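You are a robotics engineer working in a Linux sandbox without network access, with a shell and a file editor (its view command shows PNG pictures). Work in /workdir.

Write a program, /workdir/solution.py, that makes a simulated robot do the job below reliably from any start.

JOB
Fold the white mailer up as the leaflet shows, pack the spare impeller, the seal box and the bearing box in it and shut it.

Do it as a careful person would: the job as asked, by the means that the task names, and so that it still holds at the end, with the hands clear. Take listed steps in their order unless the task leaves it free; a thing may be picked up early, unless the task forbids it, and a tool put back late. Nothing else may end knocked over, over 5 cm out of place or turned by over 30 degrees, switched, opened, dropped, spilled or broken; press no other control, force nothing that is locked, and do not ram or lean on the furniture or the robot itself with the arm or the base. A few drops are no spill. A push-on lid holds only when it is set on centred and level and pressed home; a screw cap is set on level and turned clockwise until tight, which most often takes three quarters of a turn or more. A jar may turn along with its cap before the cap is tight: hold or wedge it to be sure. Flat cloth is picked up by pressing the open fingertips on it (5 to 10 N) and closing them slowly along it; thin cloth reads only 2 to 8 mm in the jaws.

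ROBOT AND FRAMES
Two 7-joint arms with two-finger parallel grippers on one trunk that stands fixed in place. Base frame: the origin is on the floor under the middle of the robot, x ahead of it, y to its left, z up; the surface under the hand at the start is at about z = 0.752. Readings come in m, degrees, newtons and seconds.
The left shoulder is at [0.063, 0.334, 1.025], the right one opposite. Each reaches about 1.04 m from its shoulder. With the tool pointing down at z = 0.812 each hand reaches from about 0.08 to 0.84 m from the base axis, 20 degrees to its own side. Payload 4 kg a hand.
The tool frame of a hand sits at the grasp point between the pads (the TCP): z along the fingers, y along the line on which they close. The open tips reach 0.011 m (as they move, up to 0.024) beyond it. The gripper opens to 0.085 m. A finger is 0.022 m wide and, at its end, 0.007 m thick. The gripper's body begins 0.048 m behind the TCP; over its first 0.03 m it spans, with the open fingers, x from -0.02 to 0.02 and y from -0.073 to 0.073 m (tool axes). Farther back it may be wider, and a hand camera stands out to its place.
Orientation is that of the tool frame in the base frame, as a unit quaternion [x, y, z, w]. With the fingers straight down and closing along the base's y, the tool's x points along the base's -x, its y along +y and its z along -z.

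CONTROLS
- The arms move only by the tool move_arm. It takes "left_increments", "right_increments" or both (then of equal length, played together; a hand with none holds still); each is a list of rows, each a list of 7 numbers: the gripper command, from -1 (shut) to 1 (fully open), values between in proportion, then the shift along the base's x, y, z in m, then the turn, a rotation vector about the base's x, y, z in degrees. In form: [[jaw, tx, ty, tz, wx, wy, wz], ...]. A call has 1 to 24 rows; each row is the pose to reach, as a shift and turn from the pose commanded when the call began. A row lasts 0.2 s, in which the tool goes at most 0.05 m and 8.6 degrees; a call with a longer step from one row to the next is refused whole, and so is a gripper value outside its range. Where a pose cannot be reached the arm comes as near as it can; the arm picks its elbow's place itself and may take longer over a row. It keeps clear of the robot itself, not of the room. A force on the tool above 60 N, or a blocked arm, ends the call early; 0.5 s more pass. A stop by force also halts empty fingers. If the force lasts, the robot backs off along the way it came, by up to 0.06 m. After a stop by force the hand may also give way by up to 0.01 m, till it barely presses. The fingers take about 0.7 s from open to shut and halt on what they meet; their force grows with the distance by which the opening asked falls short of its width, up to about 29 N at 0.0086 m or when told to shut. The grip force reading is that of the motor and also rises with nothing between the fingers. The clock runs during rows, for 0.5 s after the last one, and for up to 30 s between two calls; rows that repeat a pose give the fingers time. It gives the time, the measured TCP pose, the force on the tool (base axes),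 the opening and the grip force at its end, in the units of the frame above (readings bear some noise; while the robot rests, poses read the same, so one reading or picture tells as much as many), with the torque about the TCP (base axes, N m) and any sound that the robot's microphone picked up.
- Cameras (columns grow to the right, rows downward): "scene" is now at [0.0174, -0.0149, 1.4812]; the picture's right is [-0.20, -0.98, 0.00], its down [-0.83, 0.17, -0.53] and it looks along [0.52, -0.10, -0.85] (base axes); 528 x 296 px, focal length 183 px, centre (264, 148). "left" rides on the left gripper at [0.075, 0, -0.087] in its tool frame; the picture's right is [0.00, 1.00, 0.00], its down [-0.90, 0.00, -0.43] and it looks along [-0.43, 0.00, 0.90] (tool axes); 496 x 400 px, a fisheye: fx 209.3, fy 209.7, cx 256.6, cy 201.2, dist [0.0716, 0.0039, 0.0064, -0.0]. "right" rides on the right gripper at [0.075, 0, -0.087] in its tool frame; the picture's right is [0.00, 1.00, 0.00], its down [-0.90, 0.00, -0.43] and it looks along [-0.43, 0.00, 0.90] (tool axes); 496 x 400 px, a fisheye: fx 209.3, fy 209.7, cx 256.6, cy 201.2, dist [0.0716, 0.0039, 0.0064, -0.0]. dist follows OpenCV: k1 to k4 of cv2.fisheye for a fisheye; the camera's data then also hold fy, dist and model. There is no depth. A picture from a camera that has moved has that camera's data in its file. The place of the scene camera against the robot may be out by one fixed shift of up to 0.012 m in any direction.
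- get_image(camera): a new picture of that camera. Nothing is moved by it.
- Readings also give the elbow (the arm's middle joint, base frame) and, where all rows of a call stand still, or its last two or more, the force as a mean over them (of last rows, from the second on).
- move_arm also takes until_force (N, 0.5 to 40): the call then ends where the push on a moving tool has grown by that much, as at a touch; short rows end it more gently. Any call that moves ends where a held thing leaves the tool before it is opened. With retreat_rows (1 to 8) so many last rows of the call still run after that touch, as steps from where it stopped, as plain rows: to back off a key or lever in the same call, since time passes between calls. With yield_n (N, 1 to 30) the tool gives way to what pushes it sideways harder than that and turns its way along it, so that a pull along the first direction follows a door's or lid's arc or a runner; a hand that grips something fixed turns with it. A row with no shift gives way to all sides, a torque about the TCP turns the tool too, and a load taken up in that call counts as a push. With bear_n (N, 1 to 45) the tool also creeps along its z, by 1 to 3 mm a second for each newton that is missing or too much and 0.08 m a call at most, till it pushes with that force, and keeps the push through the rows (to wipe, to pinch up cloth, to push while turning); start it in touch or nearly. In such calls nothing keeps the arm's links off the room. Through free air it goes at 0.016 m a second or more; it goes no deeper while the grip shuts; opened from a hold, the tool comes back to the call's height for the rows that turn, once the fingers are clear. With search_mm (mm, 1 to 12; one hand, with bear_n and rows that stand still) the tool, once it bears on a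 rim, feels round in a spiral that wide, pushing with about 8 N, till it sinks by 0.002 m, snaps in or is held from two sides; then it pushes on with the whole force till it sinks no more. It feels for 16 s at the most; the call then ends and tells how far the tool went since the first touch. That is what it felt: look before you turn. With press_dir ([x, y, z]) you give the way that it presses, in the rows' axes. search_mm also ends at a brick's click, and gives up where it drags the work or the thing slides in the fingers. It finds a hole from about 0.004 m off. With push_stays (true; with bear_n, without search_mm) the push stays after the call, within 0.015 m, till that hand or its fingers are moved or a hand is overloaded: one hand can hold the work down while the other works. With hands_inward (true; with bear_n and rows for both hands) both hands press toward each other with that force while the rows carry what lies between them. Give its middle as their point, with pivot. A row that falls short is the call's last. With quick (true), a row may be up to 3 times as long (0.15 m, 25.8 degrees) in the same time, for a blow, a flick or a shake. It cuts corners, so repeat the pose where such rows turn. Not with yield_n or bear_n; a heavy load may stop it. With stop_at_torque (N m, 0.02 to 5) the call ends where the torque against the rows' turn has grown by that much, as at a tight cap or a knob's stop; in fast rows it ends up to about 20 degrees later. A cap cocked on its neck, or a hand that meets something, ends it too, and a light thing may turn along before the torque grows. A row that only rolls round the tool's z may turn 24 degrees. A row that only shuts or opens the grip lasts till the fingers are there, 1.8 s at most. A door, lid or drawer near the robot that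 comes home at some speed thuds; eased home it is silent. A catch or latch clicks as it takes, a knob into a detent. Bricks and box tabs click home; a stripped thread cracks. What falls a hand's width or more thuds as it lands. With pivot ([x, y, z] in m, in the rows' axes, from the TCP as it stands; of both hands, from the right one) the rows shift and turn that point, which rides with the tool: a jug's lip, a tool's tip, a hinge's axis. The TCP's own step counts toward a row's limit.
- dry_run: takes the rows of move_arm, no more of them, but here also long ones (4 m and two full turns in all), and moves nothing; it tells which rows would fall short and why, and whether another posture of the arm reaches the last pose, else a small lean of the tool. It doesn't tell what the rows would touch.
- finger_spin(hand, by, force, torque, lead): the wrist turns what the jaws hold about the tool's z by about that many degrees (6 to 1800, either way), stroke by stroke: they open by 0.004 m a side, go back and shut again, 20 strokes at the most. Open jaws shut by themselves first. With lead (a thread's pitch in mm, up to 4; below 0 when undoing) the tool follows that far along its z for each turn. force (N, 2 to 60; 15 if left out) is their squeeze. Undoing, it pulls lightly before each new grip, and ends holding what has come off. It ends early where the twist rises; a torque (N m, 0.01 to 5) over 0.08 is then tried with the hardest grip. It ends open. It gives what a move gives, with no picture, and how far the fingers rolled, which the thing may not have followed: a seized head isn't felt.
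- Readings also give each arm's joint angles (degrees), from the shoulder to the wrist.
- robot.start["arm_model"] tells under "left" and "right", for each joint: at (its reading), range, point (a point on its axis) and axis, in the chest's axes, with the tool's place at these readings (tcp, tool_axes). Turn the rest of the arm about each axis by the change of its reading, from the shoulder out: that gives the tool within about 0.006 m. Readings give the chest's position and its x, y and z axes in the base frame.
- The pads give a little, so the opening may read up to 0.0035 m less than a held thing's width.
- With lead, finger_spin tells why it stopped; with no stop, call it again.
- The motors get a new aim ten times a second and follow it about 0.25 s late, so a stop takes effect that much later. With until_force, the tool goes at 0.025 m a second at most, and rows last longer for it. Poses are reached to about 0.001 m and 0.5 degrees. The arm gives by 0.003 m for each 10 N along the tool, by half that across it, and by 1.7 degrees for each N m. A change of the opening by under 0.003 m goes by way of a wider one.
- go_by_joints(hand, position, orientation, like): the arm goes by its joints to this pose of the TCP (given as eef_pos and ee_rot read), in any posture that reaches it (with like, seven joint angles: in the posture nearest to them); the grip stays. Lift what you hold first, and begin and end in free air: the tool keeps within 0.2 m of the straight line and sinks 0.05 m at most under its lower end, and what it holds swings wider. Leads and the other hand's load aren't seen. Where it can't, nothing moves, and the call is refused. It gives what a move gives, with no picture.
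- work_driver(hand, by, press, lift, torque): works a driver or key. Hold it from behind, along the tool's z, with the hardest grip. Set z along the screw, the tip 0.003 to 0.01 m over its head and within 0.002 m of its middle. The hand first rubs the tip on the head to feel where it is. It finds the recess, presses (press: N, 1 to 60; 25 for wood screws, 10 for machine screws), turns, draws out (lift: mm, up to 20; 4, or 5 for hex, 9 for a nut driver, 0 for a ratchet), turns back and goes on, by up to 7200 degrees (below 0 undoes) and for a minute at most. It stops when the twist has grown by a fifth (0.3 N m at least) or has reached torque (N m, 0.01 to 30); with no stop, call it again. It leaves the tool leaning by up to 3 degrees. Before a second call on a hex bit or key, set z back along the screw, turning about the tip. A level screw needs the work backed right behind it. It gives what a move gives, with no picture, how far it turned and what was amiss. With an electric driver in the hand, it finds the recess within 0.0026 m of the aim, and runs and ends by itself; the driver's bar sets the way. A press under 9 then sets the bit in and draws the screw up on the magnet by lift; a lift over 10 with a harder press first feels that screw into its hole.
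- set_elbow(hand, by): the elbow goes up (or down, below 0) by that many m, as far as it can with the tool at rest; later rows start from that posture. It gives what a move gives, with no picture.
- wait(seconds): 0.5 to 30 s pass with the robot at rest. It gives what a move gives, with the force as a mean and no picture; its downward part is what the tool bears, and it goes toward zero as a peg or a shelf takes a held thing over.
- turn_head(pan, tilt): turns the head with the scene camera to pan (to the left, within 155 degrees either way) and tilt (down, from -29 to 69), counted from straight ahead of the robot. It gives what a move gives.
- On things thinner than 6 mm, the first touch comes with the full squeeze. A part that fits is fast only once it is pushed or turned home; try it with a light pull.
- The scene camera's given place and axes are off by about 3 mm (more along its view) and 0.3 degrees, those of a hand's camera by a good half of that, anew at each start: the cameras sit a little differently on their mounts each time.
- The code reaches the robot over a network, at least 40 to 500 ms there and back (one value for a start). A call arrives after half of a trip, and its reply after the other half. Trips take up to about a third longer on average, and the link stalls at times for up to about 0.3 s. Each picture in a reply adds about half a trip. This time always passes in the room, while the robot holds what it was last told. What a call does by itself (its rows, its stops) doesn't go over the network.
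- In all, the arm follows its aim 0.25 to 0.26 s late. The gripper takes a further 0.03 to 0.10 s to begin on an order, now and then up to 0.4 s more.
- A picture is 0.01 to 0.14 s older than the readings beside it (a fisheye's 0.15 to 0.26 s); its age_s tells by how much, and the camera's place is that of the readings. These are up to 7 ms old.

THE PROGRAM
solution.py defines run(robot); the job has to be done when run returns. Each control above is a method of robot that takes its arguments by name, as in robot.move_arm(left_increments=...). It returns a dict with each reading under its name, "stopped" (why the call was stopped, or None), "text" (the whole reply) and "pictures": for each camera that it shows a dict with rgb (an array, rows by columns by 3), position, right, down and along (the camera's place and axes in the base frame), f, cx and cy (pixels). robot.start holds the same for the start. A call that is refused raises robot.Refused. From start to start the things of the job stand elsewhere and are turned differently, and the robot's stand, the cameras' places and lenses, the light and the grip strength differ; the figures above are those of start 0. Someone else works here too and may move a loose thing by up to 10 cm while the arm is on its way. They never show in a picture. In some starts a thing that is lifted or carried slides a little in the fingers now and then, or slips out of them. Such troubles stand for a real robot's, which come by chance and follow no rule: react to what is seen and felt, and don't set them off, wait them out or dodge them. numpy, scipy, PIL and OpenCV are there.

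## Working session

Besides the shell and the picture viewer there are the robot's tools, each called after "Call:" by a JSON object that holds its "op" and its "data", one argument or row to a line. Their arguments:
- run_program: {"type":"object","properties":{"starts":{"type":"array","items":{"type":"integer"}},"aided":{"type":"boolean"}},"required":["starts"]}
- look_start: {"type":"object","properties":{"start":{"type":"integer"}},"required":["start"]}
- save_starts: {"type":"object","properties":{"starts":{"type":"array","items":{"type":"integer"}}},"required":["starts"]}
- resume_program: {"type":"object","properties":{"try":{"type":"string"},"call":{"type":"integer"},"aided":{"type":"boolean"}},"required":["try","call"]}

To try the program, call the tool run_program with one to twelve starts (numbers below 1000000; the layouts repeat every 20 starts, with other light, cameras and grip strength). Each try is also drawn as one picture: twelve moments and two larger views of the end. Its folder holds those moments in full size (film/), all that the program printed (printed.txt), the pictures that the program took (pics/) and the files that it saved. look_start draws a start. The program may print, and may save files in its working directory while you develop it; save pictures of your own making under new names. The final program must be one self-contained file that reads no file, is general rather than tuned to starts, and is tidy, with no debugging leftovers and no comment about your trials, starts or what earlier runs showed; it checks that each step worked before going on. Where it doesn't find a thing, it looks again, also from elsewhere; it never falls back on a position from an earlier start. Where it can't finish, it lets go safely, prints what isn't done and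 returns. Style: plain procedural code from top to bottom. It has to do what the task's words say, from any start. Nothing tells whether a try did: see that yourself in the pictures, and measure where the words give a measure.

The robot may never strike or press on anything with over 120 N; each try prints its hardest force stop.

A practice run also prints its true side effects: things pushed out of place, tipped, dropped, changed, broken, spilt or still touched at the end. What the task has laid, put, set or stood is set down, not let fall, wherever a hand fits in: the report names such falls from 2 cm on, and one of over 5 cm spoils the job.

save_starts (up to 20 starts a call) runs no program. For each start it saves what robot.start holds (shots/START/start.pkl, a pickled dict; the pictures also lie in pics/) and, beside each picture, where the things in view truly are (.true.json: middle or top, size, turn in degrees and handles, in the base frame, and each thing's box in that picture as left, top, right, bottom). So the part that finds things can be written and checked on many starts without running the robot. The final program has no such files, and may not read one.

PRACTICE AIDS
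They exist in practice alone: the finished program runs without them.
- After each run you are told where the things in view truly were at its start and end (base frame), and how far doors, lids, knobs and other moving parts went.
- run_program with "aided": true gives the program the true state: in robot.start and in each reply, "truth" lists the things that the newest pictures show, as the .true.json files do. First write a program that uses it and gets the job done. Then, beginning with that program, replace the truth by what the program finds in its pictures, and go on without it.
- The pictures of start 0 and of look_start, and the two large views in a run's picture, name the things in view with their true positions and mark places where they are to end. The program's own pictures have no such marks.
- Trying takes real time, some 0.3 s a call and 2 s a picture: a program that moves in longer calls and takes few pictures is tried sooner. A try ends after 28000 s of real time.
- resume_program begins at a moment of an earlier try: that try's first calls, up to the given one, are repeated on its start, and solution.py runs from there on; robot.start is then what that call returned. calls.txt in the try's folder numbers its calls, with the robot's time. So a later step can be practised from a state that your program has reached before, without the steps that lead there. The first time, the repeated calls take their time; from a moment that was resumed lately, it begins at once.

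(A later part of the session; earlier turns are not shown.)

```bash
cd /workdir && sed -n 966,1460p solution.py
```

```text
    """Places of the blank from where it lies to where it is folded, a quarter turn apart at most."""
    front, right, left = state["mat"]
    goal = np.array([front + (160 if front < 335 else 84), np.clip(0, right + 480, left - 480), -90])
    turn = wrap(state["box"][2] + 90)
    state["box"][2] = turn - 90
    if abs(turn) < 100:
        return [state["box"].copy(), goal]
    return [state["box"].copy(), np.array([front + 150, goal[1], turn / 2 - 90]), goal]


def slide_blank(goal):
    """Slide the blank along the table with a fingertip in each of two opposite corners."""
    start = state["box"].copy()
    ways = [(a, b) for a in (1, -1) for b in (1, -1)]
    a, b = max(ways, key=lambda way: min(turned((145 * way[0], 64 * way[1]), yaw)[1]
                                         for yaw in np.linspace(start[2], goal[2], 5)))
    rolls = {"left": -180 * np.floor((min(start[2], goal[2]) + 95) / 180),
             "right": -180 * np.ceil((max(start[2], goal[2]) + 85) / 180)}

    def cage(play, height, place=None):
        return {hand: pose((s * a * (145 + play), s * b * (64.5 + play), height), roll=rolls[hand], place=place)
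                for hand, s in zip(HANDS, (1, -1))}

    for _ in range(3):
        start = state["box"].copy()
        move(**cage(7, 110))
        locate([see(hand) for hand in HANDS])
        state["box"][2] = start[2] + wrap(state["box"][2] - start[2])
        if np.linalg.norm(state["box"] - start) < 10:
            break
    start = state["box"].copy()
    move(**cage(7, 25))
    move(**cage(7, -1), step=5)
    if max(tips_at(hand)[2] for hand in HANDS) > 5:
        raise Trouble("a finger did not reach the table")
    move(**cage(0.5, -1), step=4)
    places = np.linspace(start, goal, 2 + int(np.abs((goal - start) / (10, 10, 3)).max()))
    path = [cage(0.5, -1, place) for place in places]
    move(**{hand: [poses[hand] for poses in path] for hand in HANDS}, step=15)
    state["box"] = np.array(goal)
    move(**cage(5, 3))
    move(**cage(5, 130))
    move(**{hand: np.r_[state[hand][0], goal[1] + 270 * s, TABLE + 170, state[hand][3:]]
            for hand, s in zip(HANDS, (1, -1))})


def fold_front():
    """Prise the front wall up by its edge and bend it well past upright, so that it stays."""
    def at(angle, r=60):
        over = np.clip((angle - 54) / 60, 0, 1)
        point = (-25 - 25 * over, -WALL_V - r * cosd(angle), HALF + r * sind(angle))
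        return on_panel(point, (0, sind(angle), cosd(angle)), (-20 * over, -10 * over))

    def edge(v, z):
        return pose((-25, v, z), against=(0, 1, 0))

    move(left=[edge(-131, z) for z in (120, 50, 25, 12, 8, 6)],
         right=[pose((15, 38, 120), (25, 20)), *landing((15, 38, 5), (25, 20))])
    press("right", 32, 8)
    inward = dict(bear_n=15, press_dir=direction((0, 1, 0)).tolist())
    for start in (0, 9, 6, 9):
        move(left=edge(-128, -2), step=5)
        move(left=state["left"], hold=3, **inward)
        arc = [(0, 74.6 * (cosd(start) - cosd(a)), 74.6 * (sind(a) - sind(start))) for a in range(start + 3, 55, 3)]
        move(left=[shifted("left", by) for by in arc], **inward)
        move(left=[at(62, 70), at(70, 66), at(80), at(89)], hold=4)
        if force("left")[1] < -1.5:
            break
        move(left=[at(70, 66), edge(-135, 65), edge(-135, 8)])
    else:
        raise Trouble("the front wall did not come up")
    move(left=[at(a) for a in range(98, 136, 9)])
    move(left=[at(a) for a in (140, 144, 148, 152)], step=4)
    pause(18)
    move(left=[at(a) for a in range(140, 69, -10)])
    release("right")
    move(left=[shifted("left", (0, 0, 80)), lookout(-1)], right=[shifted("right", (20, 10, 80)), lookout(1)])


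def fold_back():
    """Crease the back wall by tipping the floor up, then get under the lid and bend the wall over."""
    def handle(angle, gap, r=45):
        lean = 0.45 * angle
        point = (45, WALL_V * (1 - 2 * cosd(angle)) + r * sind(lean), HALF + 2 * WALL_V * sind(angle) + r * cosd(lean))
        return pose(point, (10, lean), -90, gap)

    def at(angle, u, r, lean):
        point = (u, WALL_V + r * cosd(angle), HALF + r * sind(angle))
        return on_panel(point, (0, -sind(angle), cosd(angle)), lean, -15)

    def beneath(angle, lean):
        q = pose((78, WALL_V + 208 * cosd(angle), HALF + 208 * sind(angle)), lean, -15)
        normal = direction((0, -sind(angle), cosd(angle)))
        local = np.clip(4 * attitude(q).inv().apply(normal), -1, 1)
        q[:3] -= attitude(q).apply([11 * local[0], 7 * local[1], -20]) + HALF * normal
        return q

    move(right=[handle(0, 40, 130), handle(0, 40, 70), handle(0, 40)],
         left=[pose((-60, 105, 130), (-25, 15), 90), *landing((-60, 105, 6), (-25, 15), 90)])
    press("left", 22, 8)
    pinch("right", handle(0, 0))
    move(right=[handle(a, 0) for a in range(6, 67, 6)], hold=2)
    move(right=[handle(a, 0) for a in range(58, 29, -7)])
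    check_pinch("right")
    release("left", (-15, 10, 35))
    move(left=[shifted("left", (-40, 0, 70)), pose((-130, 40, 150), (-30, 0), 45)])
    move(right=[handle(a, 0) for a in range(21, -1, -7)], left=pose((-100, 0, 130), (-25, -10)))
    move(left=[pose((-55, -10, 100), (-25, -10)), *landing((-55, -10, 6), (-25, -10))])
    press("left", 20, 8)
    move(right=handle(0, 30), hold=2)
    move(right=[handle(0, 30, 110), pose((200, 100, 130), (35, 0), -45), pose((200, 250, 70), (52, 0), -15),
                pose((125, 250, 20), (52, 0), -15)])
    move(right=[pose((85, 252, 16), (52, 0), -15), pose((64, 254, 22), (52, 0), -15)], step=25)
    move(right=[beneath(20, (52, 0)), beneath(30, (52, 2)), beneath(40, (52, 4))], step=30)
    rise = [beneath(52, (52, 6)), beneath(65, (52, 10)), beneath(76, (52, 12)),
            at(88, 55, 200, (50, 14)), at(100, 55, 198, (50, 16))]
    move(right=rise, step=30)
    move(right=rise[-2::-1], step=30)
    release("left")
    move(left=[pose((-65, -15, 110), (-30, 0), against=DOWN), pose((-150, -20, 100), (-45, 0), against=DOWN),
               *landing((-150, -20, 8), (-45, 0))])
    press("left", 20, 10)
    move(right=rise + [at(112, 55, 192, (48, 20)), at(126, 50, 180, (35, 24))], step=30)
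    down = [at(127, 40, 140, (15, 24)), at(128, 30, 100, (5, 22)), at(129, 30, 62, (0, 20)), at(135, 30, 62, (0, 15))]
    move(right=down[:3], step=30)
    move(right=down[3:] + [at(a, 30, 62, (0, 10)) for a in (143, 148, 152)], step=4)
    pause(18)
    move(right=down[::-1] + [at(123, 50, 180, (35, 24)), at(110, 55, 192, (48, 20)),
                             at(95, 55, 198, (50, 16)), at(75, 55, 200, (50, 14))])
    release("left", (-20, 0, 35))
    move(right=[shifted("right", (90, 10, 20)), lookout(1)], left=[pose((-230, -20, 130), (-25, 0)), lookout(-1)])
    state["folds"]["front"] = 82


def fold_ears(s):
    """Swing the two ears of one side in, well past square, with the other hand on the floor."""
    pusher, holder = hands_of(s)
    lean = (-8 * s, -8)

    def beside(u, v, z, tilt=54):
        return pose((u * s, v, z), (tilt * s, 0), -10 * s)

    def ear(end, angle):
        away = -10 * np.clip((angle - 90) / 50, 0, 1) * (end > 0)
        point = (s * (90 + 33 * cosd(angle)), end * (WALL_V - 33 * sind(angle)), 17)
        return on_panel(point, (-s * sind(angle), -end * cosd(angle), 0), (54 * s, away), -10 * s)

    way_in = [pose((-200 * s, -25, 180), (-20 * s, -10)), pose((-90 * s, -25, 170), (-20 * s, -10)),
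              pose((-10 * s, -12, 120), lean)]
    move_pair(s, [beside(240, 70, 160, 20), beside(230, 70, 120, 40), beside(190, 90, 40)],
              way_in + landing((0, -5, 6), lean))
    press(holder, 20, 6)
    for end in (1, -1):
        swing = [*range(-30, 91, 15), *np.linspace(100, 163 + 3 * end, 7)]
        move_one(pusher, [beside(180, 92 * end, 25), beside(125, 92 * end, 18)] + [ear(end, a) for a in swing], hold=12)
        move_one(pusher, [ear(end, a) for a in range(145, 64, -20)] + [beside(175, 20 * end, 25)])
    move_one(pusher, beside(220, -25, 120, 30))
    release(holder)
    move_one(holder, way_in[::-1])
    state["folds"]["back"] = 80


def fold_side(s):
    """Raise a side wall, roll its inner wall over the ears and press the tab home."""
    pusher, holder = hands_of(s)

    def grip(gap, z=45):
        return pose((-s * (25 + 0.3 * (z - 45)), -WALL_V, z), (-28 * s, 0), 90 * s, gap)

    def behind(u, v):
        return pose((u * s, v, 105), (50 * s, 10), -10 * s, against=(0, -1, 0))

    def low(u, z):
        return pose((u * s, -8, z), (52 * s, 0), -12 * s)

    def raising(angle, lean):
        point = (s * (WALL_U + 130 * cosd(angle)), -8, HALF + 130 * sind(angle))
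        normal = (-s * sind(angle), 0, cosd(angle))
        return on_panel(point, normal, (s * lean, -6 * angle / 90), -12 * s * (lean / 52) ** 2)

    def rolling(angle, lean, gap=None):
        across = np.array([cosd(lean), -sind(lean)])
        finger = np.array([WALL_U - 7 * sind(angle / 2) - 50 * sind(angle) + HALF * cosd(angle),
                           RIM + 7 * cosd(angle / 2) + 50 * cosd(angle) + HALF * sind(angle)])
        finger += 7 * np.clip((105 - angle) / 30, 0, 1) * across
        gap = gap or (96.5 - finger[0]) / across[0]
        u, z = finger + across * gap / 2
        return pose((s * u, -8, z), (s * lean, -7), 0, gap)

    def closing(u, z, lean):
        across = np.array([cosd(lean), -sind(lean)])
        gap = (95.5 - u - 40 * sind(lean)) / across[0]
        u, z = np.array([u, z]) + across * gap / 2
        return pose((s * u, -8, z), (s * lean, -7), 0, gap)

    def astride(z, gap, v=-8):
        return pose((90 * s, v, z), (0, -7), 0, gap)

    move_pair(s, pose((240 * s, -20, 150), (30 * s, 0), -12 * s),
              [pose((-220 * s, -50, 180), (-15 * s, 0), 20 * s), pose((-90 * s, -60, 170), (-25 * s, 0), 60 * s, 30),
               grip(45, 130), grip(45, 70), grip(45)])
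    pinch(holder, grip(0))
    if state["folds"].get(("inner", -s), 0) < 80:
        move_one(pusher, [behind(220, 60), behind(170, 110), behind(110, 105), behind(105, 60)])
        move_one(pusher, behind(105, 38), step=6, hold=5)
        move_one(pusher, [behind(105, 70), behind(220, 75)])
    move_one(pusher, [low(300, 70), low(290, 25)])
    move_one(holder, swung(grip(0), (-s * WALL_U, 0, 0), (0, -s, 0), 10), turn=4)
    check_pinch(holder)
    move_one(pusher, [low(245, 16), low(222, 16)], step=25)
    move_pair(s, low(222, 35), grip(0), turn=4)
    check_pinch(holder)
    move_one(pusher, [raising(*way) for way in ((30, 52), (45, 50), (60, 45), (70, 40), (80, 35), (90, 30))], step=30)
    move_one(pusher, [rolling(*way) for way in ((20, 28, 15), (45, 25, 45), (70, 20, 62), (90, 18), (110, 14),
                                                (135, 8), (150, 2))], step=15)
    for way in ((66, 27, -3), (70, 26, -8), (73, 27, -10), (76, 29, -10), (80, 31, -10), (84, 33, -8), (87, 33, 0)):
        move_one(pusher, closing(*way), step=10)
    move_one(pusher, astride(32, 7), hold=2)
    move_one(pusher, astride(14, 7), step=3)
    move_one(pusher, astride(20, 30), hold=3)
    move_one(pusher, [astride(110, 30, -16), astride(110, 0, -16), astride(90, 0, -5)], hold=2)
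    move_one(pusher, pose((88 * s, -5, 67), (0, -7), against=DOWN), step=3, hold=2)
    move_one(pusher, [astride(110, 0, -16), pose((200 * s, -40, 170), (15 * s, -7))])
    move_one(holder, grip(30), hold=2)
    move_one(holder, [grip(30, 130), pose((-200 * s, -60, 170), (-25 * s, 0), 30 * s)])
    state["folds"].update(front=90, back=85)


def fold_wing(s):
    """Swing a wing of the lid in, well past square, with the other hand on the tuck."""
    pusher, holder = hands_of(s)

    def grip(gap, z=212):
        return pose((20 * s, WALL_V, z), (-25 * s, 0), 90 * s, gap)

    def beside(u, v, z, tilt=54):
        return pose((u * s, v, z), (tilt * s, 0), -10 * s)

    def wing(angle):
        point = (s * (81.5 + 45 * cosd(angle)), WALL_V - 45 * sind(angle), 122)
        lean = (54 * s, -8 * np.clip((angle - 90) / 50, 0, 1))
        return on_panel(point, (-s * sind(angle), -cosd(angle), 0), lean, -10 * s)

    move_pair(s, [beside(240, 60, 170, 20), beside(240, 60, 160, 40), beside(200, 100, 130)],
              [pose((-200 * s, 20, 290), (-15 * s, 0), 10 * s), pose((-60 * s, 20, 290), (-25 * s, 0), 45 * s, 30),
               grip(55, 275), grip(55)])
    pinch(holder, grip(0))
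    swing = [*range(-20, 91, 11), *np.linspace(100, 160, 7)]
    move_one(pusher, [beside(130, 95, 122)] + [wing(a) for a in swing], hold=12)
    move_one(pusher, [wing(a) for a in range(145, 74, -14)] + [beside(190, 0, 130)])
    move_one(holder, grip(40), hold=2)
    move_pair(s, beside(240, 0, 200, 30), [grip(40, 285), pose((-220 * s, 20, 280), (-20 * s, 0), 30 * s)])


def apex(lid):
    """Where the tuck's crease is (v, z) when the lid stands so many degrees above shut."""
    return np.array([WALL_V - LID * cosd(lid), RIM + LID * sind(lid)])


def hold_rim():
    """Pin the box down by its left wall."""
    def rim(u, z, roll=270):
        return pose((u, 0, z), (-22, 0), roll, 60)

    move(left=[rim(-220, 200, 150), rim(-170, 200)] + [rim(-99, z) for z in (130, 100, 88, 83)])
    press("left", 25, 77)


def crease_tuck():
    """Pinch the tuck and turn it forward while the lid leans back."""
    def grip(lid, tuck, gap, r=36):
        u = 5 + (r - 36) / 4
        q = swung(pose((0, 0, 0), (14, 0), -90, gap), (0, 0, 0), (1, 0, 0), 90 - lid + tuck)
        q[:3] = to_base((u, *(apex(lid) + r * np.array([-cosd(lid - tuck), sind(lid - tuck)]))))
        return q

    move(right=[pose((200, 50, 295), (14, 0), -45, 50), grip(90, 0, 50, 120), grip(90, 0, 50, 100), grip(90, 0, 50)])
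    pinch("right", grip(90, 0, 0))
    move(right=[grip(*way, 0) for way in ((97, 25), (108, 55), (120, 85), (128, 105), (132, 115))], turn=6, hold=10)
    move(right=[grip(120, 90, 0), grip(105, 68, 0)], turn=6)
    check_pinch("right")
    move(right=grip(105, 68, 40), hold=2)
    move(right=[grip(105, 68, 40, 100), pose((20, 0, 280), (8, -10), -90, 70)])


def jaws(middle, gap, lean):
    """The right hand over the lid with its jaws one behind the other, their middle at (v, z)."""
    return pose((10, middle[0], middle[1] + 1.5), (8, lean), -90, gap)


def lower_lid():
    """Bring the lid down with the jaws astride the tuck's crease, until the tuck is behind the front wall."""
    def astride(lid, tuck, gap, lean=0, r=None, back=0, off=0):
        along = np.array([-cosd(lid - tuck), sind(lid - tuck)])
        tuck_out = np.array([along[1], -along[0]])
        lid_out = np.array([sind(lid), cosd(lid)])
        across = np.array([cosd(lean), -sind(lean)])
        finger = (HALF + off) * tuck_out + 7 * np.clip(0.5 + 3 * tuck_out @ across, 0, 1) * (across + along)
        r = r or (HALF - (finger + gap * across) @ lid_out) / (along @ lid_out)
        return jaws(apex(lid) + (back, 0) + finger + r * along + across * gap / 2, gap, lean)

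    move(right=[pose((10, 80, 270), (8, 0), -90, 70), pose((10, 120, 245), (8, 0), -90, 70)])
    move(right=[astride(105, 56, 70, 0, 35, 10, 20), astride(105, 56, 70, 0, 35, 10), astride(98, 66, 70, 0, 35, 10),
                astride(90, 80, 70, 0, 35, 8), astride(82, 94, 60, 0, 35, 5), astride(75, 103, 52, 0, 36, 3),
                astride(67, 110, 44, 0, 38, 1)], step=8, hold=2)
    move(right=[astride(lid, tuck, 44, lean) for lid, tuck, lean in (
        (58, 115, -4), (50, 119, -7), (44, 120, -10), (38, 119, -12), (32, 116, -12), (26, 112, -11),
        (20, 107, -10), (15, 103, -8))], step=6)


def press_lid():
    """Push the lid home with the rear finger."""
    def on_lid(lid, r, gap, lean=0):
        finger = (WALL_V - r * cosd(lid) + HALF * sind(lid), RIM + r * sind(lid) + HALF * cosd(lid))
        return jaws(finger - np.array([cosd(lean), -sind(lean)]) * gap / 2, gap, lean)

    if tips_at("right")[0] > 100:
        move(right=[on_lid(80, 75, 60) + [0, -120, 0, 0, 0, 0, 0], on_lid(45, 75, 60), on_lid(25, 62, 60)])
    move(right=[on_lid(14, 58, 60, -8), on_lid(12, 64, 66, -4), on_lid(10, 70, 66), on_lid(2, 75, 66),
                on_lid(-6, 75, 66)], step=4, hold=5)
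    move(right=shifted("right", (0, 0, 60)))
    release("left", (-15, 0, 35))
    state["folds"]["back"] = 91


# ---------------------------------------------------------------- the job

def put_back():
    """Set a part that is still in the fingers down where it was picked up."""
    hand, at, height, width, lean = state["carried"]
    if abs(opening(hand) - width) < 7:
        q = part_pose(at, height + 25, width, lean, 12)
        state[hand] = measured(hand, q[6])
        if np.linalg.norm(state[hand][:2] - q[:2]) > 20:
            move_one(hand, [np.r_[p[:2], TABLE + 100, p[3:]] for p in (state[hand], q)] + [q], step=30)
        move_one(hand, part_pose(at, height - 1, width, lean, 12), step=5, until_force=6)
        move_one(hand, shifted(hand, (0, 0, 1), width + 16), hold=3)
    state["carried"] = None


def withdraw():
    """Let go and draw each hand back along its own axis, then up and out to its side."""
    pause(0.5)
    if state["carried"]:
        put_back()
    for hand in HANDS:
        gap = state[hand][6]
        state[hand] = measured(hand, gap)
        state["adrift"].add(hand)
        if gap == 0 and opening(hand) > 1:
            move_one(hand, shifted(hand, (0, 0, 0), 25), hold=3)
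    for s in (1, -1):
        hand = hands_of(s)[0]
        q = state[hand].copy()
        q[:3] -= attitude(q).apply([0, 0, 70 * (q[2] < TABLE + 250)])
        high = np.r_[q[:2], max(q[2], TABLE + (270 if state["folds"].get("back", 0) > 30 else 150)), q[3:]]
        aside = np.r_[lookout(s)[:2], high[2], lookout(s)[3:]]
        try:
            move_one(hand, [q, high, aside], step=30)
        except Trouble:
            settle_arm(hand, aside)
        state[hand] = measured(hand, 0)
        state["adrift"].discard(hand)


def attempt(step, *args, tries=3):
    """Do a step that checks itself; after trouble, take the hands away and begin it again."""
    for left in reversed(range(tries)):
        try:
            return step(*args)
        except Trouble as trouble:
            if not left:
                raise
            print(f"trying again, because {trouble}")
            withdraw()


def lay_out():
    """Bring the blank square in front of the robot, with the parts out of its way."""
    for _ in range(4):
        find_parts(list(PARTS))
        locate([see(hand) for hand in HANDS])
        route = route_to_work()
        clear_the_way(route)
        if np.all(np.abs(route[0] - route[-1]) < (13, 30, 6)):
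            return
        slide_blank(route[1])
    raise Trouble("the blank could not be slid into place")


def fold(action, args, done, *failed, clicks=0):
    """Make a fold until the pictures show the crease angles done, not those of a failed one."""
    clicks += state["clicks"]
    for _ in range(3):
        try:
            action(*args)
        except Trouble as trouble:
            print(f"looking again, because {trouble}")
            withdraw()
        look((done, *failed))
        if state["clicks"] >= clicks and all(state["folds"][name] > angle - 18 for name, angle in done.items()):
            return
    raise Trouble("a fold did not stay")


def pack_parts():
    """Pack the parts one by one; after each, look into the box. What is lost on the way is sought again."""
    for _ in range(10):
        name = next(name for name in PACKING if name not in state["packed"])
        try:
            if name not in state["parts"]:
                find_parts([name])
            pack(name)
        except Trouble as trouble:
            print(f"looking again, because {trouble}")
            withdraw()
        state["parts"].pop(name, None)
        look()
        state["packed"] |= attempt(tidy_inside, -1)
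        if len(state["packed"]) == len(PACKING):
            return
    raise Trouble("not all parts could be packed")


def close_box():
    """Crease the tuck and shut the lid, until the pictures show it level."""
    stages = [dict(lid=a, tuck=b) for a, b in ((91, 88), (78, 98), (60, 75), (35, 65), (15, 60), (-7, 56), (0, 0))]
    for _ in range(4):
        lid, tuck = state["folds"].get("lid", 0), state["folds"].get("tuck", 0)
        try:
            hold_rim()
            if tuck < 30:
                crease_tuck()
            if lid < 70:
                lower_lid()
            press_lid()
        except Trouble as trouble:
            print(f"looking again, because {trouble}")
            withdraw()
        look(stages)
        if state["folds"]["lid"] > 74 and lid_is_level():
            return
    raise Trouble("the lid is not shut")


def do_job(undone):
    """All the steps in the leaflet's order; each is struck off the list once it is seen to hold."""
    attempt(survey)
    attempt(lay_out, tries=5)
    look()
    fold(fold_front, (), {"front": 88}, *({"front": a} for a in (5, 30, 60)))
    fold(fold_back, (), {"back": 88}, *({"back": a} for a in (3, 20, 40, 62)))
    undone.remove("front and back walls")
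    for s in (1, -1):
        ears = [{("back ear", s): a, ("front ear", s): b} for a in (88, 0) for b in (88, 0)]
        fold(fold_ears, (s,), *ears)
    undone.remove("ears")
    for s in (1, -1):
        walls = [{("outer", s): a, ("top", s): b, ("inner", s): c}
                 for a, b, c in ((90, 84, 96), (55, 50, 60), (45, 5, 5), (3, 0, 0))]
        fold(fold_side, (s,), *walls, clicks=1)
    undone.remove("side walls")
    pack_parts()
    undone.remove("packing")
    look()
    for s in (1, -1):
        fold(fold_wing, (s,), *({("wing", s): a} for a in (89, 0)))
    undone.remove("wings")
    close_box()


def run(robot):
    state.clear()
    state.update(robot=robot, reading=robot.start, adrift=set(HANDS), clicks=0, mounts={}, folds={}, parts={},
                 packed=set(), carried=None, box=np.array([450.0, 0.0, -90.0]))
    for hand in HANDS:
        state[hand] = measured(hand, min(opening(hand), 85))
    undone = ["front and back walls", "ears", "side walls", "packing", "wings", "lid"]
    try:
        do_job(undone)
        print("the mailer is folded, packed and shut")
    except (Trouble, robot.Refused) as trouble:
        print(f"stopped, because {trouble}; not done: {', '.join(undone)}")
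        try:
            withdraw()
        except (Trouble, robot.Refused) as trouble:
            print(f"the hands could not be drawn clear, because {trouble}")
```

Call:
{"op": "run_program", "data": {
  "starts": [100,101,102,103,104,105,106,107,108,109],
  "aided": false
}}

```text
start 100: the program ran to its end; ended at 758 s after 367 calls; force stops 0; side effects: none; picture: runs/051_start100/film.png
truly, at the start (base frame, m): white mailer middle [0.416, -0.087, 0.753], turned -97.0 degrees; spare impeller middle [0.565, 0.207, 0.76], turned -132.0 degrees; white mailer inside top [0.42, -0.088, 0.755], turned -97.0 degrees; seal box middle [0.512, -0.355, 0.76], turned 89.0 degrees; bearing box middle [0.373, -0.45, 0.76], turned 63.0 degrees; white mailer left back ear middle [0.516, 0.015, 0.753], turned to 0.0 degrees (shut 90.0, open 0.0); white mailer left lid wing middle [0.602, 0.002, 0.753], turned to 0.0 degrees (shut 90.0, open 0.0); white mailer left outer wall middle [0.431, 0.043, 0.753], turned to -0.0 degrees (shut 90.0, open 0.0); white mailer left wall top middle [0.435, 0.084, 0.753], turned to 0.0 degrees (shut 90.0, open 0.0); white mailer back wall middle [0.504, -0.097, 0.753], turned to -0.0 degrees (shut 90.0, open 0.0); white mailer left inner wall middle [0.44, 0.123, 0.753], turned to 0.0 degrees (shut 90.0, open 0.0); white mailer lid middle [0.591, -0.107, 0.753], turned to -0.0 degrees (shut 90.0, open 0.0); white mailer right inner wall middle [0.392, -0.297, 0.753], turned to 0.0 degrees (shut 90.0, open 0.0); white mailer tuck flap middle [0.674, -0.117, 0.753], turned to -0.0 degrees (shut 90.0, open 0.0); white mailer left front ear middle [0.342, 0.035, 0.753], turned to -0.0 degrees (shut 90.0,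 open 0.0); white mailer right lid wing middle [0.577, -0.216, 0.753], turned to 0.0 degrees (shut 90.0, open 0.0)
truly, at the end (base frame, m): white mailer left wall top middle [0.452, 0.094, 0.829], turned to 89.9 degrees (shut 90.0, open 0.0); white mailer right wall top middle [0.44, -0.086, 0.829], turned to 88.5 degrees (shut 90.0, open 0.0); white mailer left outer wall middle [0.452, 0.097, 0.791], turned to 89.6 degrees (shut 90.0, open 0.0); white mailer right outer wall middle [0.439, -0.09, 0.791], turned to 89.6 degrees (shut 90.0, open 0.0); white mailer right lid wing middle [0.443, -0.078, 0.799], turned to 89.5 degrees (shut 90.0, open 0.0); white mailer left inner wall middle [0.452, 0.09, 0.792], turned to 89.6 degrees (shut 90.0, open 0.0); white mailer right inner wall middle [0.44, -0.082, 0.792], turned to 91.0 degrees (shut 90.0, open 0.0); white mailer lid middle [0.446, 0.004, 0.826], turned to 91.6 degrees (shut 90.0, open 0.0); white mailer back wall middle [0.497, 0.0, 0.791], turned to 91.0 degrees (shut 90.0, open 0.0); white mailer tuck flap middle [0.397, 0.007, 0.79], turned to 88.0 degrees (shut 90.0, open 0.0); white mailer front wall middle [0.394, 0.007, 0.791], turned to 89.3 degrees (shut 90.0, open 0.0); leaflet middle [0.87, -0.061, 0.885], turned -89.0 degrees
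truly, parts that move: white mailer left back ear turns from 90 (shut) to 0 (open) degrees: 0 at the start, -27.1 to 153.5 on the way, 89.5 at the end; white mailer left lid wing turns from 90 (shut) to 0 (open) degrees: 0 at the start, -1.4 to 161.8 on the way, 92.3 at the end; white mailer left outer wall turns from 90 (shut) to 0 (open) degrees: -0 at the start, -0.1 to 90.3 on the way, 89.6 at the end; white mailer left wall top turns from 90 (shut) to 0 (open) degrees: 0 at the start, 0 to 91.2 on the way, 89.9 at the end; white mailer back wall turns from 90 (shut) to 0 (open) degrees: -0 at the start, -0 to 147.5 on the way, 91 at the end; white mailer left inner wall turns from 90 (shut) to 0 (open) degrees: 0 at the start, -0.1 to 111.5 on the way, 89.6 at the end; white mailer lid turns from 90 (shut) to 0 (open) degrees: -0 at the start, -30.2 to 91.6 on the way, 91.6 at the end; white mailer right inner wall turns from 90 (shut) to 0 (open) degrees: 0 at the start, 0 to 110.8 on the way, 91 at the end
looking again, because the bearing box is not where it was seen
the mailer is folded, packed and shut

start 101: the program ran to its end; ended at 681 s after 382 calls; force stops 0; side effects: none; picture: runs/051_start101/film.png
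truly, at the start (base frame, m): white mailer middle [0.539, 0.052, 0.753], turned -72.0 degrees; spare impeller middle [0.495, 0.339, 0.76], turned 151.0 degrees; white mailer inside top [0.543, 0.053, 0.755], turned -72.0 degrees; seal box middle [0.755, -0.086, 0.76], turned -175.0 degrees; bearing box middle [0.498, -0.179, 0.76], turned -31.0 degrees; white mailer left wall top middle [0.487, 0.215, 0.753], turned to 0.0 degrees (shut 90.0, open 0.0); white mailer left inner wall middle [0.475, 0.253, 0.753], turned to 0.0 degrees (shut 90.0, open 0.0); white mailer left outer wall middle [0.5, 0.177, 0.753], turned to -0.0 degrees (shut 90.0, open 0.0); white mailer left back ear middle [0.589, 0.186, 0.753], turned to 0.0 degrees (shut 90.0, open 0.0); white mailer left front ear middle [0.422, 0.133, 0.753], turned to -0.0 degrees (shut 90.0, open 0.0); white mailer right inner wall middle [0.603, -0.15, 0.753], turned to 0.0 degrees (shut 90.0, open 0.0); white mailer right front ear middle [0.49, -0.082, 0.753], turned to -0.0 degrees (shut 90.0, open 0.0); white mailer right wall top middle [0.591, -0.112, 0.753], turned to 0.0 degrees (shut 90.0, open 0.0); white mailer right outer wall middle [0.579, -0.073, 0.753], turned to -0.0 degrees (shut 90.0, open 0.0); white mailer left lid wing middle [0.673, 0.209, 0.753], turned to 0.0 degrees (shut 90.0, open 0.0); white mailer back wall middle [0.624, 0.079, 0.753], turned to -0.0 degrees (shut 90.0, open 0.0)
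truly, at the end (base frame, m): white mailer right wall top middle [0.48, -0.09, 0.829], turned to 89.7 degrees (shut 90.0, open 0.0); white mailer left wall top middle [0.48, 0.091, 0.828], turned to 90.5 degrees (shut 90.0, open 0.0); white mailer right outer wall middle [0.48, -0.093, 0.791], turned to 89.6 degrees (shut 90.0, open 0.0); white mailer left outer wall middle [0.48, 0.094, 0.791], turned to 89.6 degrees (shut 90.0, open 0.0); white mailer right lid wing middle [0.483, -0.082, 0.799], turned to 89.2 degrees (shut 90.0, open 0.0); white mailer right inner wall middle [0.48, -0.086, 0.792], turned to 89.8 degrees (shut 90.0, open 0.0); white mailer left inner wall middle [0.48, 0.087, 0.792], turned to 89.0 degrees (shut 90.0, open 0.0); white mailer lid middle [0.481, 0.001, 0.826], turned to 91.6 degrees (shut 90.0, open 0.0); white mailer back wall middle [0.531, 0.001, 0.791], turned to 91.0 degrees (shut 90.0, open 0.0); white mailer tuck flap middle [0.431, 0.001, 0.79], turned to 88.0 degrees (shut 90.0, open 0.0); white mailer front wall middle [0.428, 0.001, 0.791], turned to 89.3 degrees (shut 90.0, open 0.0)
truly, parts that move: white mailer left wall top turns from 90 (shut) to 0 (open) degrees: 0 at the start, -0.1 to 91.9 on the way, 90.5 at the end; white mailer left inner wall turns from 90 (shut) to 0 (open) degrees: 0 at the start, 0 to 110.9 on the way, 89 at the end; white mailer left outer wall turns from 90 (shut) to 0 (open) degrees: -0 at the start, -0.1 to 90.3 on the way, 89.6 at the end; white mailer left back ear turns from 90 (shut) to 0 (open) degrees: 0 at the start, -26.3 to 154 on the way, 89.5 at the end; white mailer left front ear turns from 90 (shut) to 0 (open) degrees: -0 at the start, -27.9 to 157.6 on the way,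 89.5 at the end; white mailer right inner wall turns from 90 (shut) to 0 (open) degrees: 0 at the start, 0 to 110.9 on the way, 89.8 at the end; white mailer right front ear turns from 90 (shut) to 0 (open) degrees: -0 at the start, -27.9 to 153.8 on the way, 89.5 at the end; white mailer right wall top turns from 90 (shut) to 0 (open) degrees: 0 at the start, 0 to 91.8 on the way, 89.7 at the end
trying again, because the seal box is not in the fingers
the mailer is folded, packed and shut

start 102: the program ran to its end; ended at 738 s after 370 calls; force stops 0; side effects: none; picture: runs/051_start102/film.png
truly, at the start (base frame, m): white mailer middle [0.362, -0.067, 0.753], turned -66.0 degrees; spare impeller middle [0.325, 0.271, 0.76], turned 41.0 degrees; white mailer inside top [0.366, -0.066, 0.755], turned -66.0 degrees; seal box middle [0.332, -0.424, 0.76], turned 99.0 degrees; bearing box middle [0.429, -0.382, 0.76], turned 76.0 degrees; white mailer back wall middle [0.444, -0.031, 0.753], turned to -0.0 degrees (shut 90.0, open 0.0); white mailer left back ear middle [0.397, 0.071, 0.753], turned to 0.0 degrees (shut 90.0, open 0.0); white mailer left outer wall middle [0.309, 0.052, 0.753], turned to -0.0 degrees (shut 90.0, open 0.0); white mailer left wall top middle [0.293, 0.09, 0.753], turned to 0.0 degrees (shut 90.0, open 0.0); white mailer front wall middle [0.281, -0.103, 0.753], turned to -0.0 degrees (shut 90.0, open 0.0); white mailer left front ear middle [0.237, 0.0, 0.753], turned to -0.0 degrees (shut 90.0, open 0.0); white mailer lid middle [0.524, 0.004, 0.753], turned to -0.0 degrees (shut 90.0, open 0.0); white mailer left lid wing middle [0.478, 0.104, 0.753], turned to 0.0 degrees (shut 90.0, open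 0.0); white mailer left inner wall middle [0.276, 0.126, 0.753], turned to 0.0 degrees (shut 90.0, open 0.0); white mailer right back ear middle [0.488, -0.135, 0.753], turned to 0.0 degrees (shut 90.0, open 0.0); white mailer right outer wall middle [0.416, -0.187, 0.753], turned to -0.0 degrees (shut 90.0, open 0.0)
truly, at the end (base frame, m): white mailer middle [0.393, 0.001, 0.753], turned -87.0 degrees; white mailer right wall top middle [0.398, -0.089, 0.828], turned to 91.7 degrees (shut 90.0, open 0.0); white mailer left wall top middle [0.388, 0.091, 0.828], turned to 92.1 degrees (shut 90.0, open 0.0); white mailer right outer wall middle [0.399, -0.092, 0.791], turned to 89.6 degrees (shut 90.0, open 0.0); white mailer left outer wall middle [0.388, 0.095, 0.791], turned to 89.6 degrees (shut 90.0, open 0.0); white mailer right lid wing middle [0.401, -0.08, 0.799], turned to 91.0 degrees (shut 90.0, open 0.0); white mailer right inner wall middle [0.398, -0.085, 0.792], turned to 87.7 degrees (shut 90.0, open 0.0); white mailer left inner wall middle [0.388, 0.087, 0.792], turned to 87.4 degrees (shut 90.0, open 0.0); white mailer lid middle [0.393, 0.001, 0.826], turned to 91.6 degrees (shut 90.0, open 0.0); white mailer back wall middle [0.444, 0.004, 0.791], turned to 91.0 degrees (shut 90.0, open 0.0); white mailer front wall middle [0.341, -0.002, 0.791], turned to 89.3 degrees (shut 90.0, open 0.0); leaflet middle [0.809, -0.066, 0.885], turned -92.0 degrees
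truly, parts that move: white mailer back wall turns from 90 (shut) to 0 (open) degrees: -0 at the start, -0 to 148.3 on the way, 91 at the end; white mailer left back ear turns from 90 (shut) to 0 (open) degrees: 0 at the start, -27.8 to 156.6 on the way, 89.5 at the end; white mailer left outer wall turns from 90 (shut) to 0 (open) degrees: -0 at the start, -0.1 to 90.3 on the way, 89.6 at the end; white mailer left wall top turns from 90 (shut) to 0 (open) degrees: 0 at the start, 0 to 93.3 on the way, 92.1 at the end; white mailer front wall turns from 90 (shut) to 0 (open) degrees: -0 at the start, -0 to 147.3 on the way, 89.3 at the end; white mailer left front ear turns from 90 (shut) to 0 (open) degrees: -0 at the start, -28.1 to 154.3 on the way, 89.5 at the end; white mailer lid turns from 90 (shut) to 0 (open) degrees: -0 at the start, -31 to 91.6 on the way, 91.6 at the end; white mailer left lid wing turns from 90 (shut) to 0 (open) degrees: 0 at the start, 0 to 160 on the way, 90.8 at the end
looking again, because stopped in row 7 (right hand): the held thing left the tool; the commanded pose is now the measured one
the mailer is folded, packed and shut

start 103: the program ran to its end; ended at 668 s after 383 calls; force stops 0; side effects: none; picture: runs/051_start103/film.png
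truly, at the start (base frame, m): white mailer middle [0.528, 0.012, 0.753], turned -63.0 degrees; spare impeller middle [0.566, 0.365, 0.76], turned 151.0 degrees; white mailer inside top [0.532, 0.014, 0.755], turned -63.0 degrees; seal box middle [0.543, -0.287, 0.76], turned 159.0 degrees; bearing box middle [0.456, -0.238, 0.76], turned 144.0 degrees; white mailer right front ear middle [0.501, -0.128, 0.753], turned to -0.0 degrees (shut 90.0, open 0.0); white mailer left wall top middle [0.451, 0.166, 0.753], turned to 0.0 degrees (shut 90.0, open 0.0); white mailer left inner wall middle [0.433, 0.201, 0.753], turned to 0.0 degrees (shut 90.0, open 0.0); white mailer left outer wall middle [0.469, 0.129, 0.753], turned to -0.0 degrees (shut 90.0, open 0.0); white mailer right inner wall middle [0.624, -0.177, 0.753], turned to 0.0 degrees (shut 90.0, open 0.0); white mailer right wall top middle [0.606, -0.141, 0.753], turned to 0.0 degrees (shut 90.0, open 0.0); white mailer left front ear middle [0.399, 0.073, 0.753], turned to -0.0 degrees (shut 90.0, open 0.0); white mailer right outer wall middle [0.587, -0.105, 0.753], turned to -0.0 degrees (shut 90.0, open 0.0); white mailer left back ear middle [0.556, 0.152, 0.753], turned to 0.0 degrees (shut 90.0, open 0.0); white mailer front wall middle [0.449, -0.028, 0.753], turned to -0.0 degrees (shut 90.0, open 0.0); white mailer left lid wing middle [0.635, 0.189, 0.753], turned to 0.0 degrees (shut 90.0, open 0.0)
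truly, at the end (base frame, m): white mailer middle [0.482, 0.001, 0.753], turned -88.0 degrees; white mailer right wall top middle [0.486, -0.089, 0.829], turned to 89.5 degrees (shut 90.0, open 0.0); white mailer left wall top middle [0.479, 0.091, 0.828], turned to 90.5 degrees (shut 90.0, open 0.0); white mailer right outer wall middle [0.486, -0.093, 0.791], turned to 89.6 degrees (shut 90.0, open 0.0); white mailer left outer wall middle [0.479, 0.094, 0.791], turned to 89.6 degrees (shut 90.0, open 0.0); white mailer right lid wing middle [0.488, -0.08, 0.799], turned to 91.0 degrees (shut 90.0, open 0.0); white mailer right inner wall middle [0.486, -0.085, 0.792], turned to 89.9 degrees (shut 90.0, open 0.0); white mailer left inner wall middle [0.479, 0.087, 0.792], turned to 89.0 degrees (shut 90.0, open 0.0); white mailer lid middle [0.483, 0.001, 0.826], turned to 91.6 degrees (shut 90.0, open 0.0); white mailer back wall middle [0.533, 0.003, 0.791], turned to 91.0 degrees (shut 90.0, open 0.0); white mailer tuck flap middle [0.434, -0.001, 0.79], turned to 88.0 degrees (shut 90.0, open 0.0); white mailer front wall middle [0.43, -0.001, 0.791], turned to 89.3 degrees (shut 90.0, open 0.0)
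truly, parts that move: white mailer right front ear turns from 90 (shut) to 0 (open) degrees: -0 at the start, -30.4 to 157.6 on the way, 89.5 at the end; white mailer left wall top turns from 90 (shut) to 0 (open) degrees: 0 at the start, 0 to 92 on the way, 90.5 at the end; white mailer left inner wall turns from 90 (shut) to 0 (open) degrees: 0 at the start, 0 to 110.1 on the way, 89 at the end; white mailer left outer wall turns from 90 (shut) to 0 (open) degrees: -0 at the start, -0.1 to 90.3 on the way, 89.6 at the end; white mailer right inner wall turns from 90 (shut) to 0 (open) degrees: 0 at the start, 0 to 110.2 on the way, 89.9 at the end; white mailer right wall top turns from 90 (shut) to 0 (open) degrees: 0 at the start, 0 to 91.6 on the way, 89.5 at the end; white mailer left front ear turns from 90 (shut) to 0 (open) degrees: -0 at the start, -30.4 to 155.8 on the way, 89.5 at the end; white mailer right outer wall turns from 90 (shut) to 0 (open) degrees: -0 at the start, -0 to 90.3 on the way, 89.6 at the end
the mailer is folded, packed and shut

start 104: the program ran to its end; ended at 676 s after 375 calls; force stops 0; side effects: none; picture: runs/051_start104/film.png
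truly, at the start (base frame, m): white mailer middle [0.562, 0.16, 0.753], turned -21.0 degrees; spare impeller middle [0.534, 0.51, 0.76], turned 127.0 degrees; white mailer inside top [0.563, 0.164, 0.755], turned -21.0 degrees; seal box middle [0.481, -0.08, 0.76], turned 17.0 degrees; bearing box middle [0.47, -0.339, 0.76], turned -28.0 degrees; white mailer left back ear middle [0.489, 0.283, 0.753], turned to 0.0 degrees (shut 90.0, open 0.0); white mailer left outer wall middle [0.44, 0.208, 0.753], turned to -0.0 degrees (shut 90.0, open 0.0); white mailer left wall top middle [0.402, 0.223, 0.753], turned to -0.0 degrees (shut 90.0, open 0.0); white mailer left lid wing middle [0.524, 0.363, 0.753], turned to 0.0 degrees (shut 90.0, open 0.0); white mailer left inner wall middle [0.365, 0.237, 0.753], turned to -0.0 degrees (shut 90.0, open 0.0); white mailer back wall middle [0.594, 0.243, 0.753], turned to -0.0 degrees (shut 90.0, open 0.0); white mailer left front ear middle [0.425, 0.12, 0.753], turned to -0.0 degrees (shut 90.0, open 0.0); white mailer lid middle [0.626, 0.325, 0.753], turned to -0.0 degrees (shut 90.0, open 0.0); white mailer front wall middle [0.53, 0.078, 0.753], turned to -0.0 degrees (shut 90.0, open 0.0); white mailer right back ear middle [0.699, 0.201, 0.753], turned to 0.0 degrees (shut 90.0, open 0.0); white mailer tuck flap middle [0.657, 0.403, 0.753], turned to -0.0 degrees (shut 90.0, open 0.0)
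truly, at the end (base frame, m): white mailer left wall top middle [0.479, 0.087, 0.828], turned to 91.2 degrees (shut 90.0, open 0.0); white mailer right wall top middle [0.479, -0.093, 0.828], turned to 90.7 degrees (shut 90.0, open 0.0); white mailer left outer wall middle [0.479, 0.09, 0.791], turned to 89.6 degrees (shut 90.0, open 0.0); white mailer right outer wall middle [0.479, -0.097, 0.791], turned to 89.6 degrees (shut 90.0, open 0.0); white mailer right lid wing middle [0.481, -0.085, 0.799], turned to 89.9 degrees (shut 90.0, open 0.0); white mailer left inner wall middle [0.479, 0.083, 0.792], turned to 88.3 degrees (shut 90.0, open 0.0); white mailer right inner wall middle [0.479, -0.089, 0.792], turned to 88.7 degrees (shut 90.0, open 0.0); white mailer lid middle [0.479, -0.003, 0.826], turned to 91.6 degrees (shut 90.0, open 0.0); white mailer back wall middle [0.529, -0.003, 0.791], turned to 91.0 degrees (shut 90.0, open 0.0); white mailer tuck flap middle [0.43, -0.003, 0.79], turned to 88.0 degrees (shut 90.0, open 0.0); white mailer front wall middle [0.427, -0.003, 0.791], turned to 89.3 degrees (shut 90.0, open 0.0); leaflet middle [0.943, 0.082, 0.885], turned -96.0 degrees
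truly, parts that move: white mailer left back ear turns from 90 (shut) to 0 (open) degrees: 0 at the start, -25.7 to 156.1 on the way, 89.5 at the end; white mailer left outer wall turns from 90 (shut) to 0 (open) degrees: -0 at the start, -0.1 to 90.3 on the way, 89.6 at the end; white mailer left wall top turns from 90 (shut) to 0 (open) degrees: -0 at the start, -0 to 93.1 on the way, 91.2 at the end; white mailer left lid wing turns from 90 (shut) to 0 (open) degrees: 0 at the start, 0 to 158.9 on the way, 89.7 at the end; white mailer left inner wall turns from 90 (shut) to 0 (open) degrees: -0 at the start, -0 to 113.7 on the way, 88.3 at the end; white mailer back wall turns from 90 (shut) to 0 (open) degrees: -0 at the start, -0 to 147.1 on the way, 91 at the end; white mailer left front ear turns from 90 (shut) to 0 (open) degrees: -0 at the start, -33.1 to 157.6 on the way, 89.5 at the end; white mailer lid turns from 90 (shut) to 0 (open) degrees: -0 at the start, -30.4 to 91.6 on the way, 91.6 at the end
looking again, because a finger came down on the bearing box
the mailer is folded, packed and shut

start 105: the program ran to its end; ended at 681 s after 363 calls; force stops 0; side effects: none; picture: runs/051_start105/film.png
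truly, at the start (base frame, m): white mailer middle [0.42, -0.13, 0.753], turned -58.0 degrees; spare impeller middle [0.445, 0.201, 0.76], turned -105.0 degrees; white mailer inside top [0.423, -0.127, 0.755], turned -58.0 degrees; seal box middle [0.373, -0.418, 0.76], turned 137.0 degrees; bearing box middle [0.517, -0.461, 0.76], turned 147.0 degrees; white mailer left outer wall middle [0.35, -0.019, 0.753], turned to -0.0 degrees (shut 90.0, open 0.0); white mailer left wall top middle [0.328, 0.016, 0.753], turned to 0.0 degrees (shut 90.0, open 0.0); white mailer left back ear middle [0.434, 0.013, 0.753], turned to 0.0 degrees (shut 90.0, open 0.0); white mailer left inner wall middle [0.307, 0.05, 0.753], turned to 0.0 degrees (shut 90.0, open 0.0); white mailer left front ear middle [0.286, -0.081, 0.753], turned to -0.0 degrees (shut 90.0, open 0.0); white mailer back wall middle [0.496, -0.082, 0.753], turned to -0.0 degrees (shut 90.0, open 0.0); white mailer left lid wing middle [0.51, 0.057, 0.753], turned to 0.0 degrees (shut 90.0, open 0.0); white mailer right inner wall middle [0.533, -0.309, 0.753], turned to 0.0 degrees (shut 90.0, open 0.0); white mailer front wall middle [0.345, -0.177, 0.753], turned to -0.0 degrees (shut 90.0, open 0.0); white mailer lid middle [0.569, -0.035, 0.753], turned to -0.0 degrees (shut 90.0, open 0.0); white mailer right wall top middle [0.512, -0.275, 0.753], turned to 0.0 degrees (shut 90.0, open 0.0)
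truly, at the end (base frame, m): white mailer middle [0.446, -0.001, 0.753], turned -89.0 degrees; white mailer right wall top middle [0.447, -0.091, 0.829], turned to 89.1 degrees (shut 90.0, open 0.0); white mailer left wall top middle [0.445, 0.089, 0.829], turned to 90.2 degrees (shut 90.0, open 0.0); white mailer right outer wall middle [0.447, -0.094, 0.791], turned to 89.6 degrees (shut 90.0, open 0.0); white mailer left outer wall middle [0.445, 0.093, 0.791], turned to 89.6 degrees (shut 90.0, open 0.0); white mailer right lid wing middle [0.449, -0.083, 0.799], turned to 89.2 degrees (shut 90.0, open 0.0); white mailer right inner wall middle [0.447, -0.087, 0.792], turned to 90.3 degrees (shut 90.0, open 0.0); white mailer left inner wall middle [0.445, 0.085, 0.792], turned to 89.3 degrees (shut 90.0, open 0.0); white mailer lid middle [0.446, -0.001, 0.826], turned to 91.6 degrees (shut 90.0, open 0.0); white mailer back wall middle [0.496, 0.0, 0.791], turned to 91.0 degrees (shut 90.0, open 0.0); white mailer tuck flap middle [0.397, -0.001, 0.79], turned to 88.0 degrees (shut 90.0, open 0.0); white mailer front wall middle [0.394, -0.002, 0.791], turned to 89.3 degrees (shut 90.0, open 0.0); leaflet middle [0.858, -0.097, 0.885], turned -91.0 degrees
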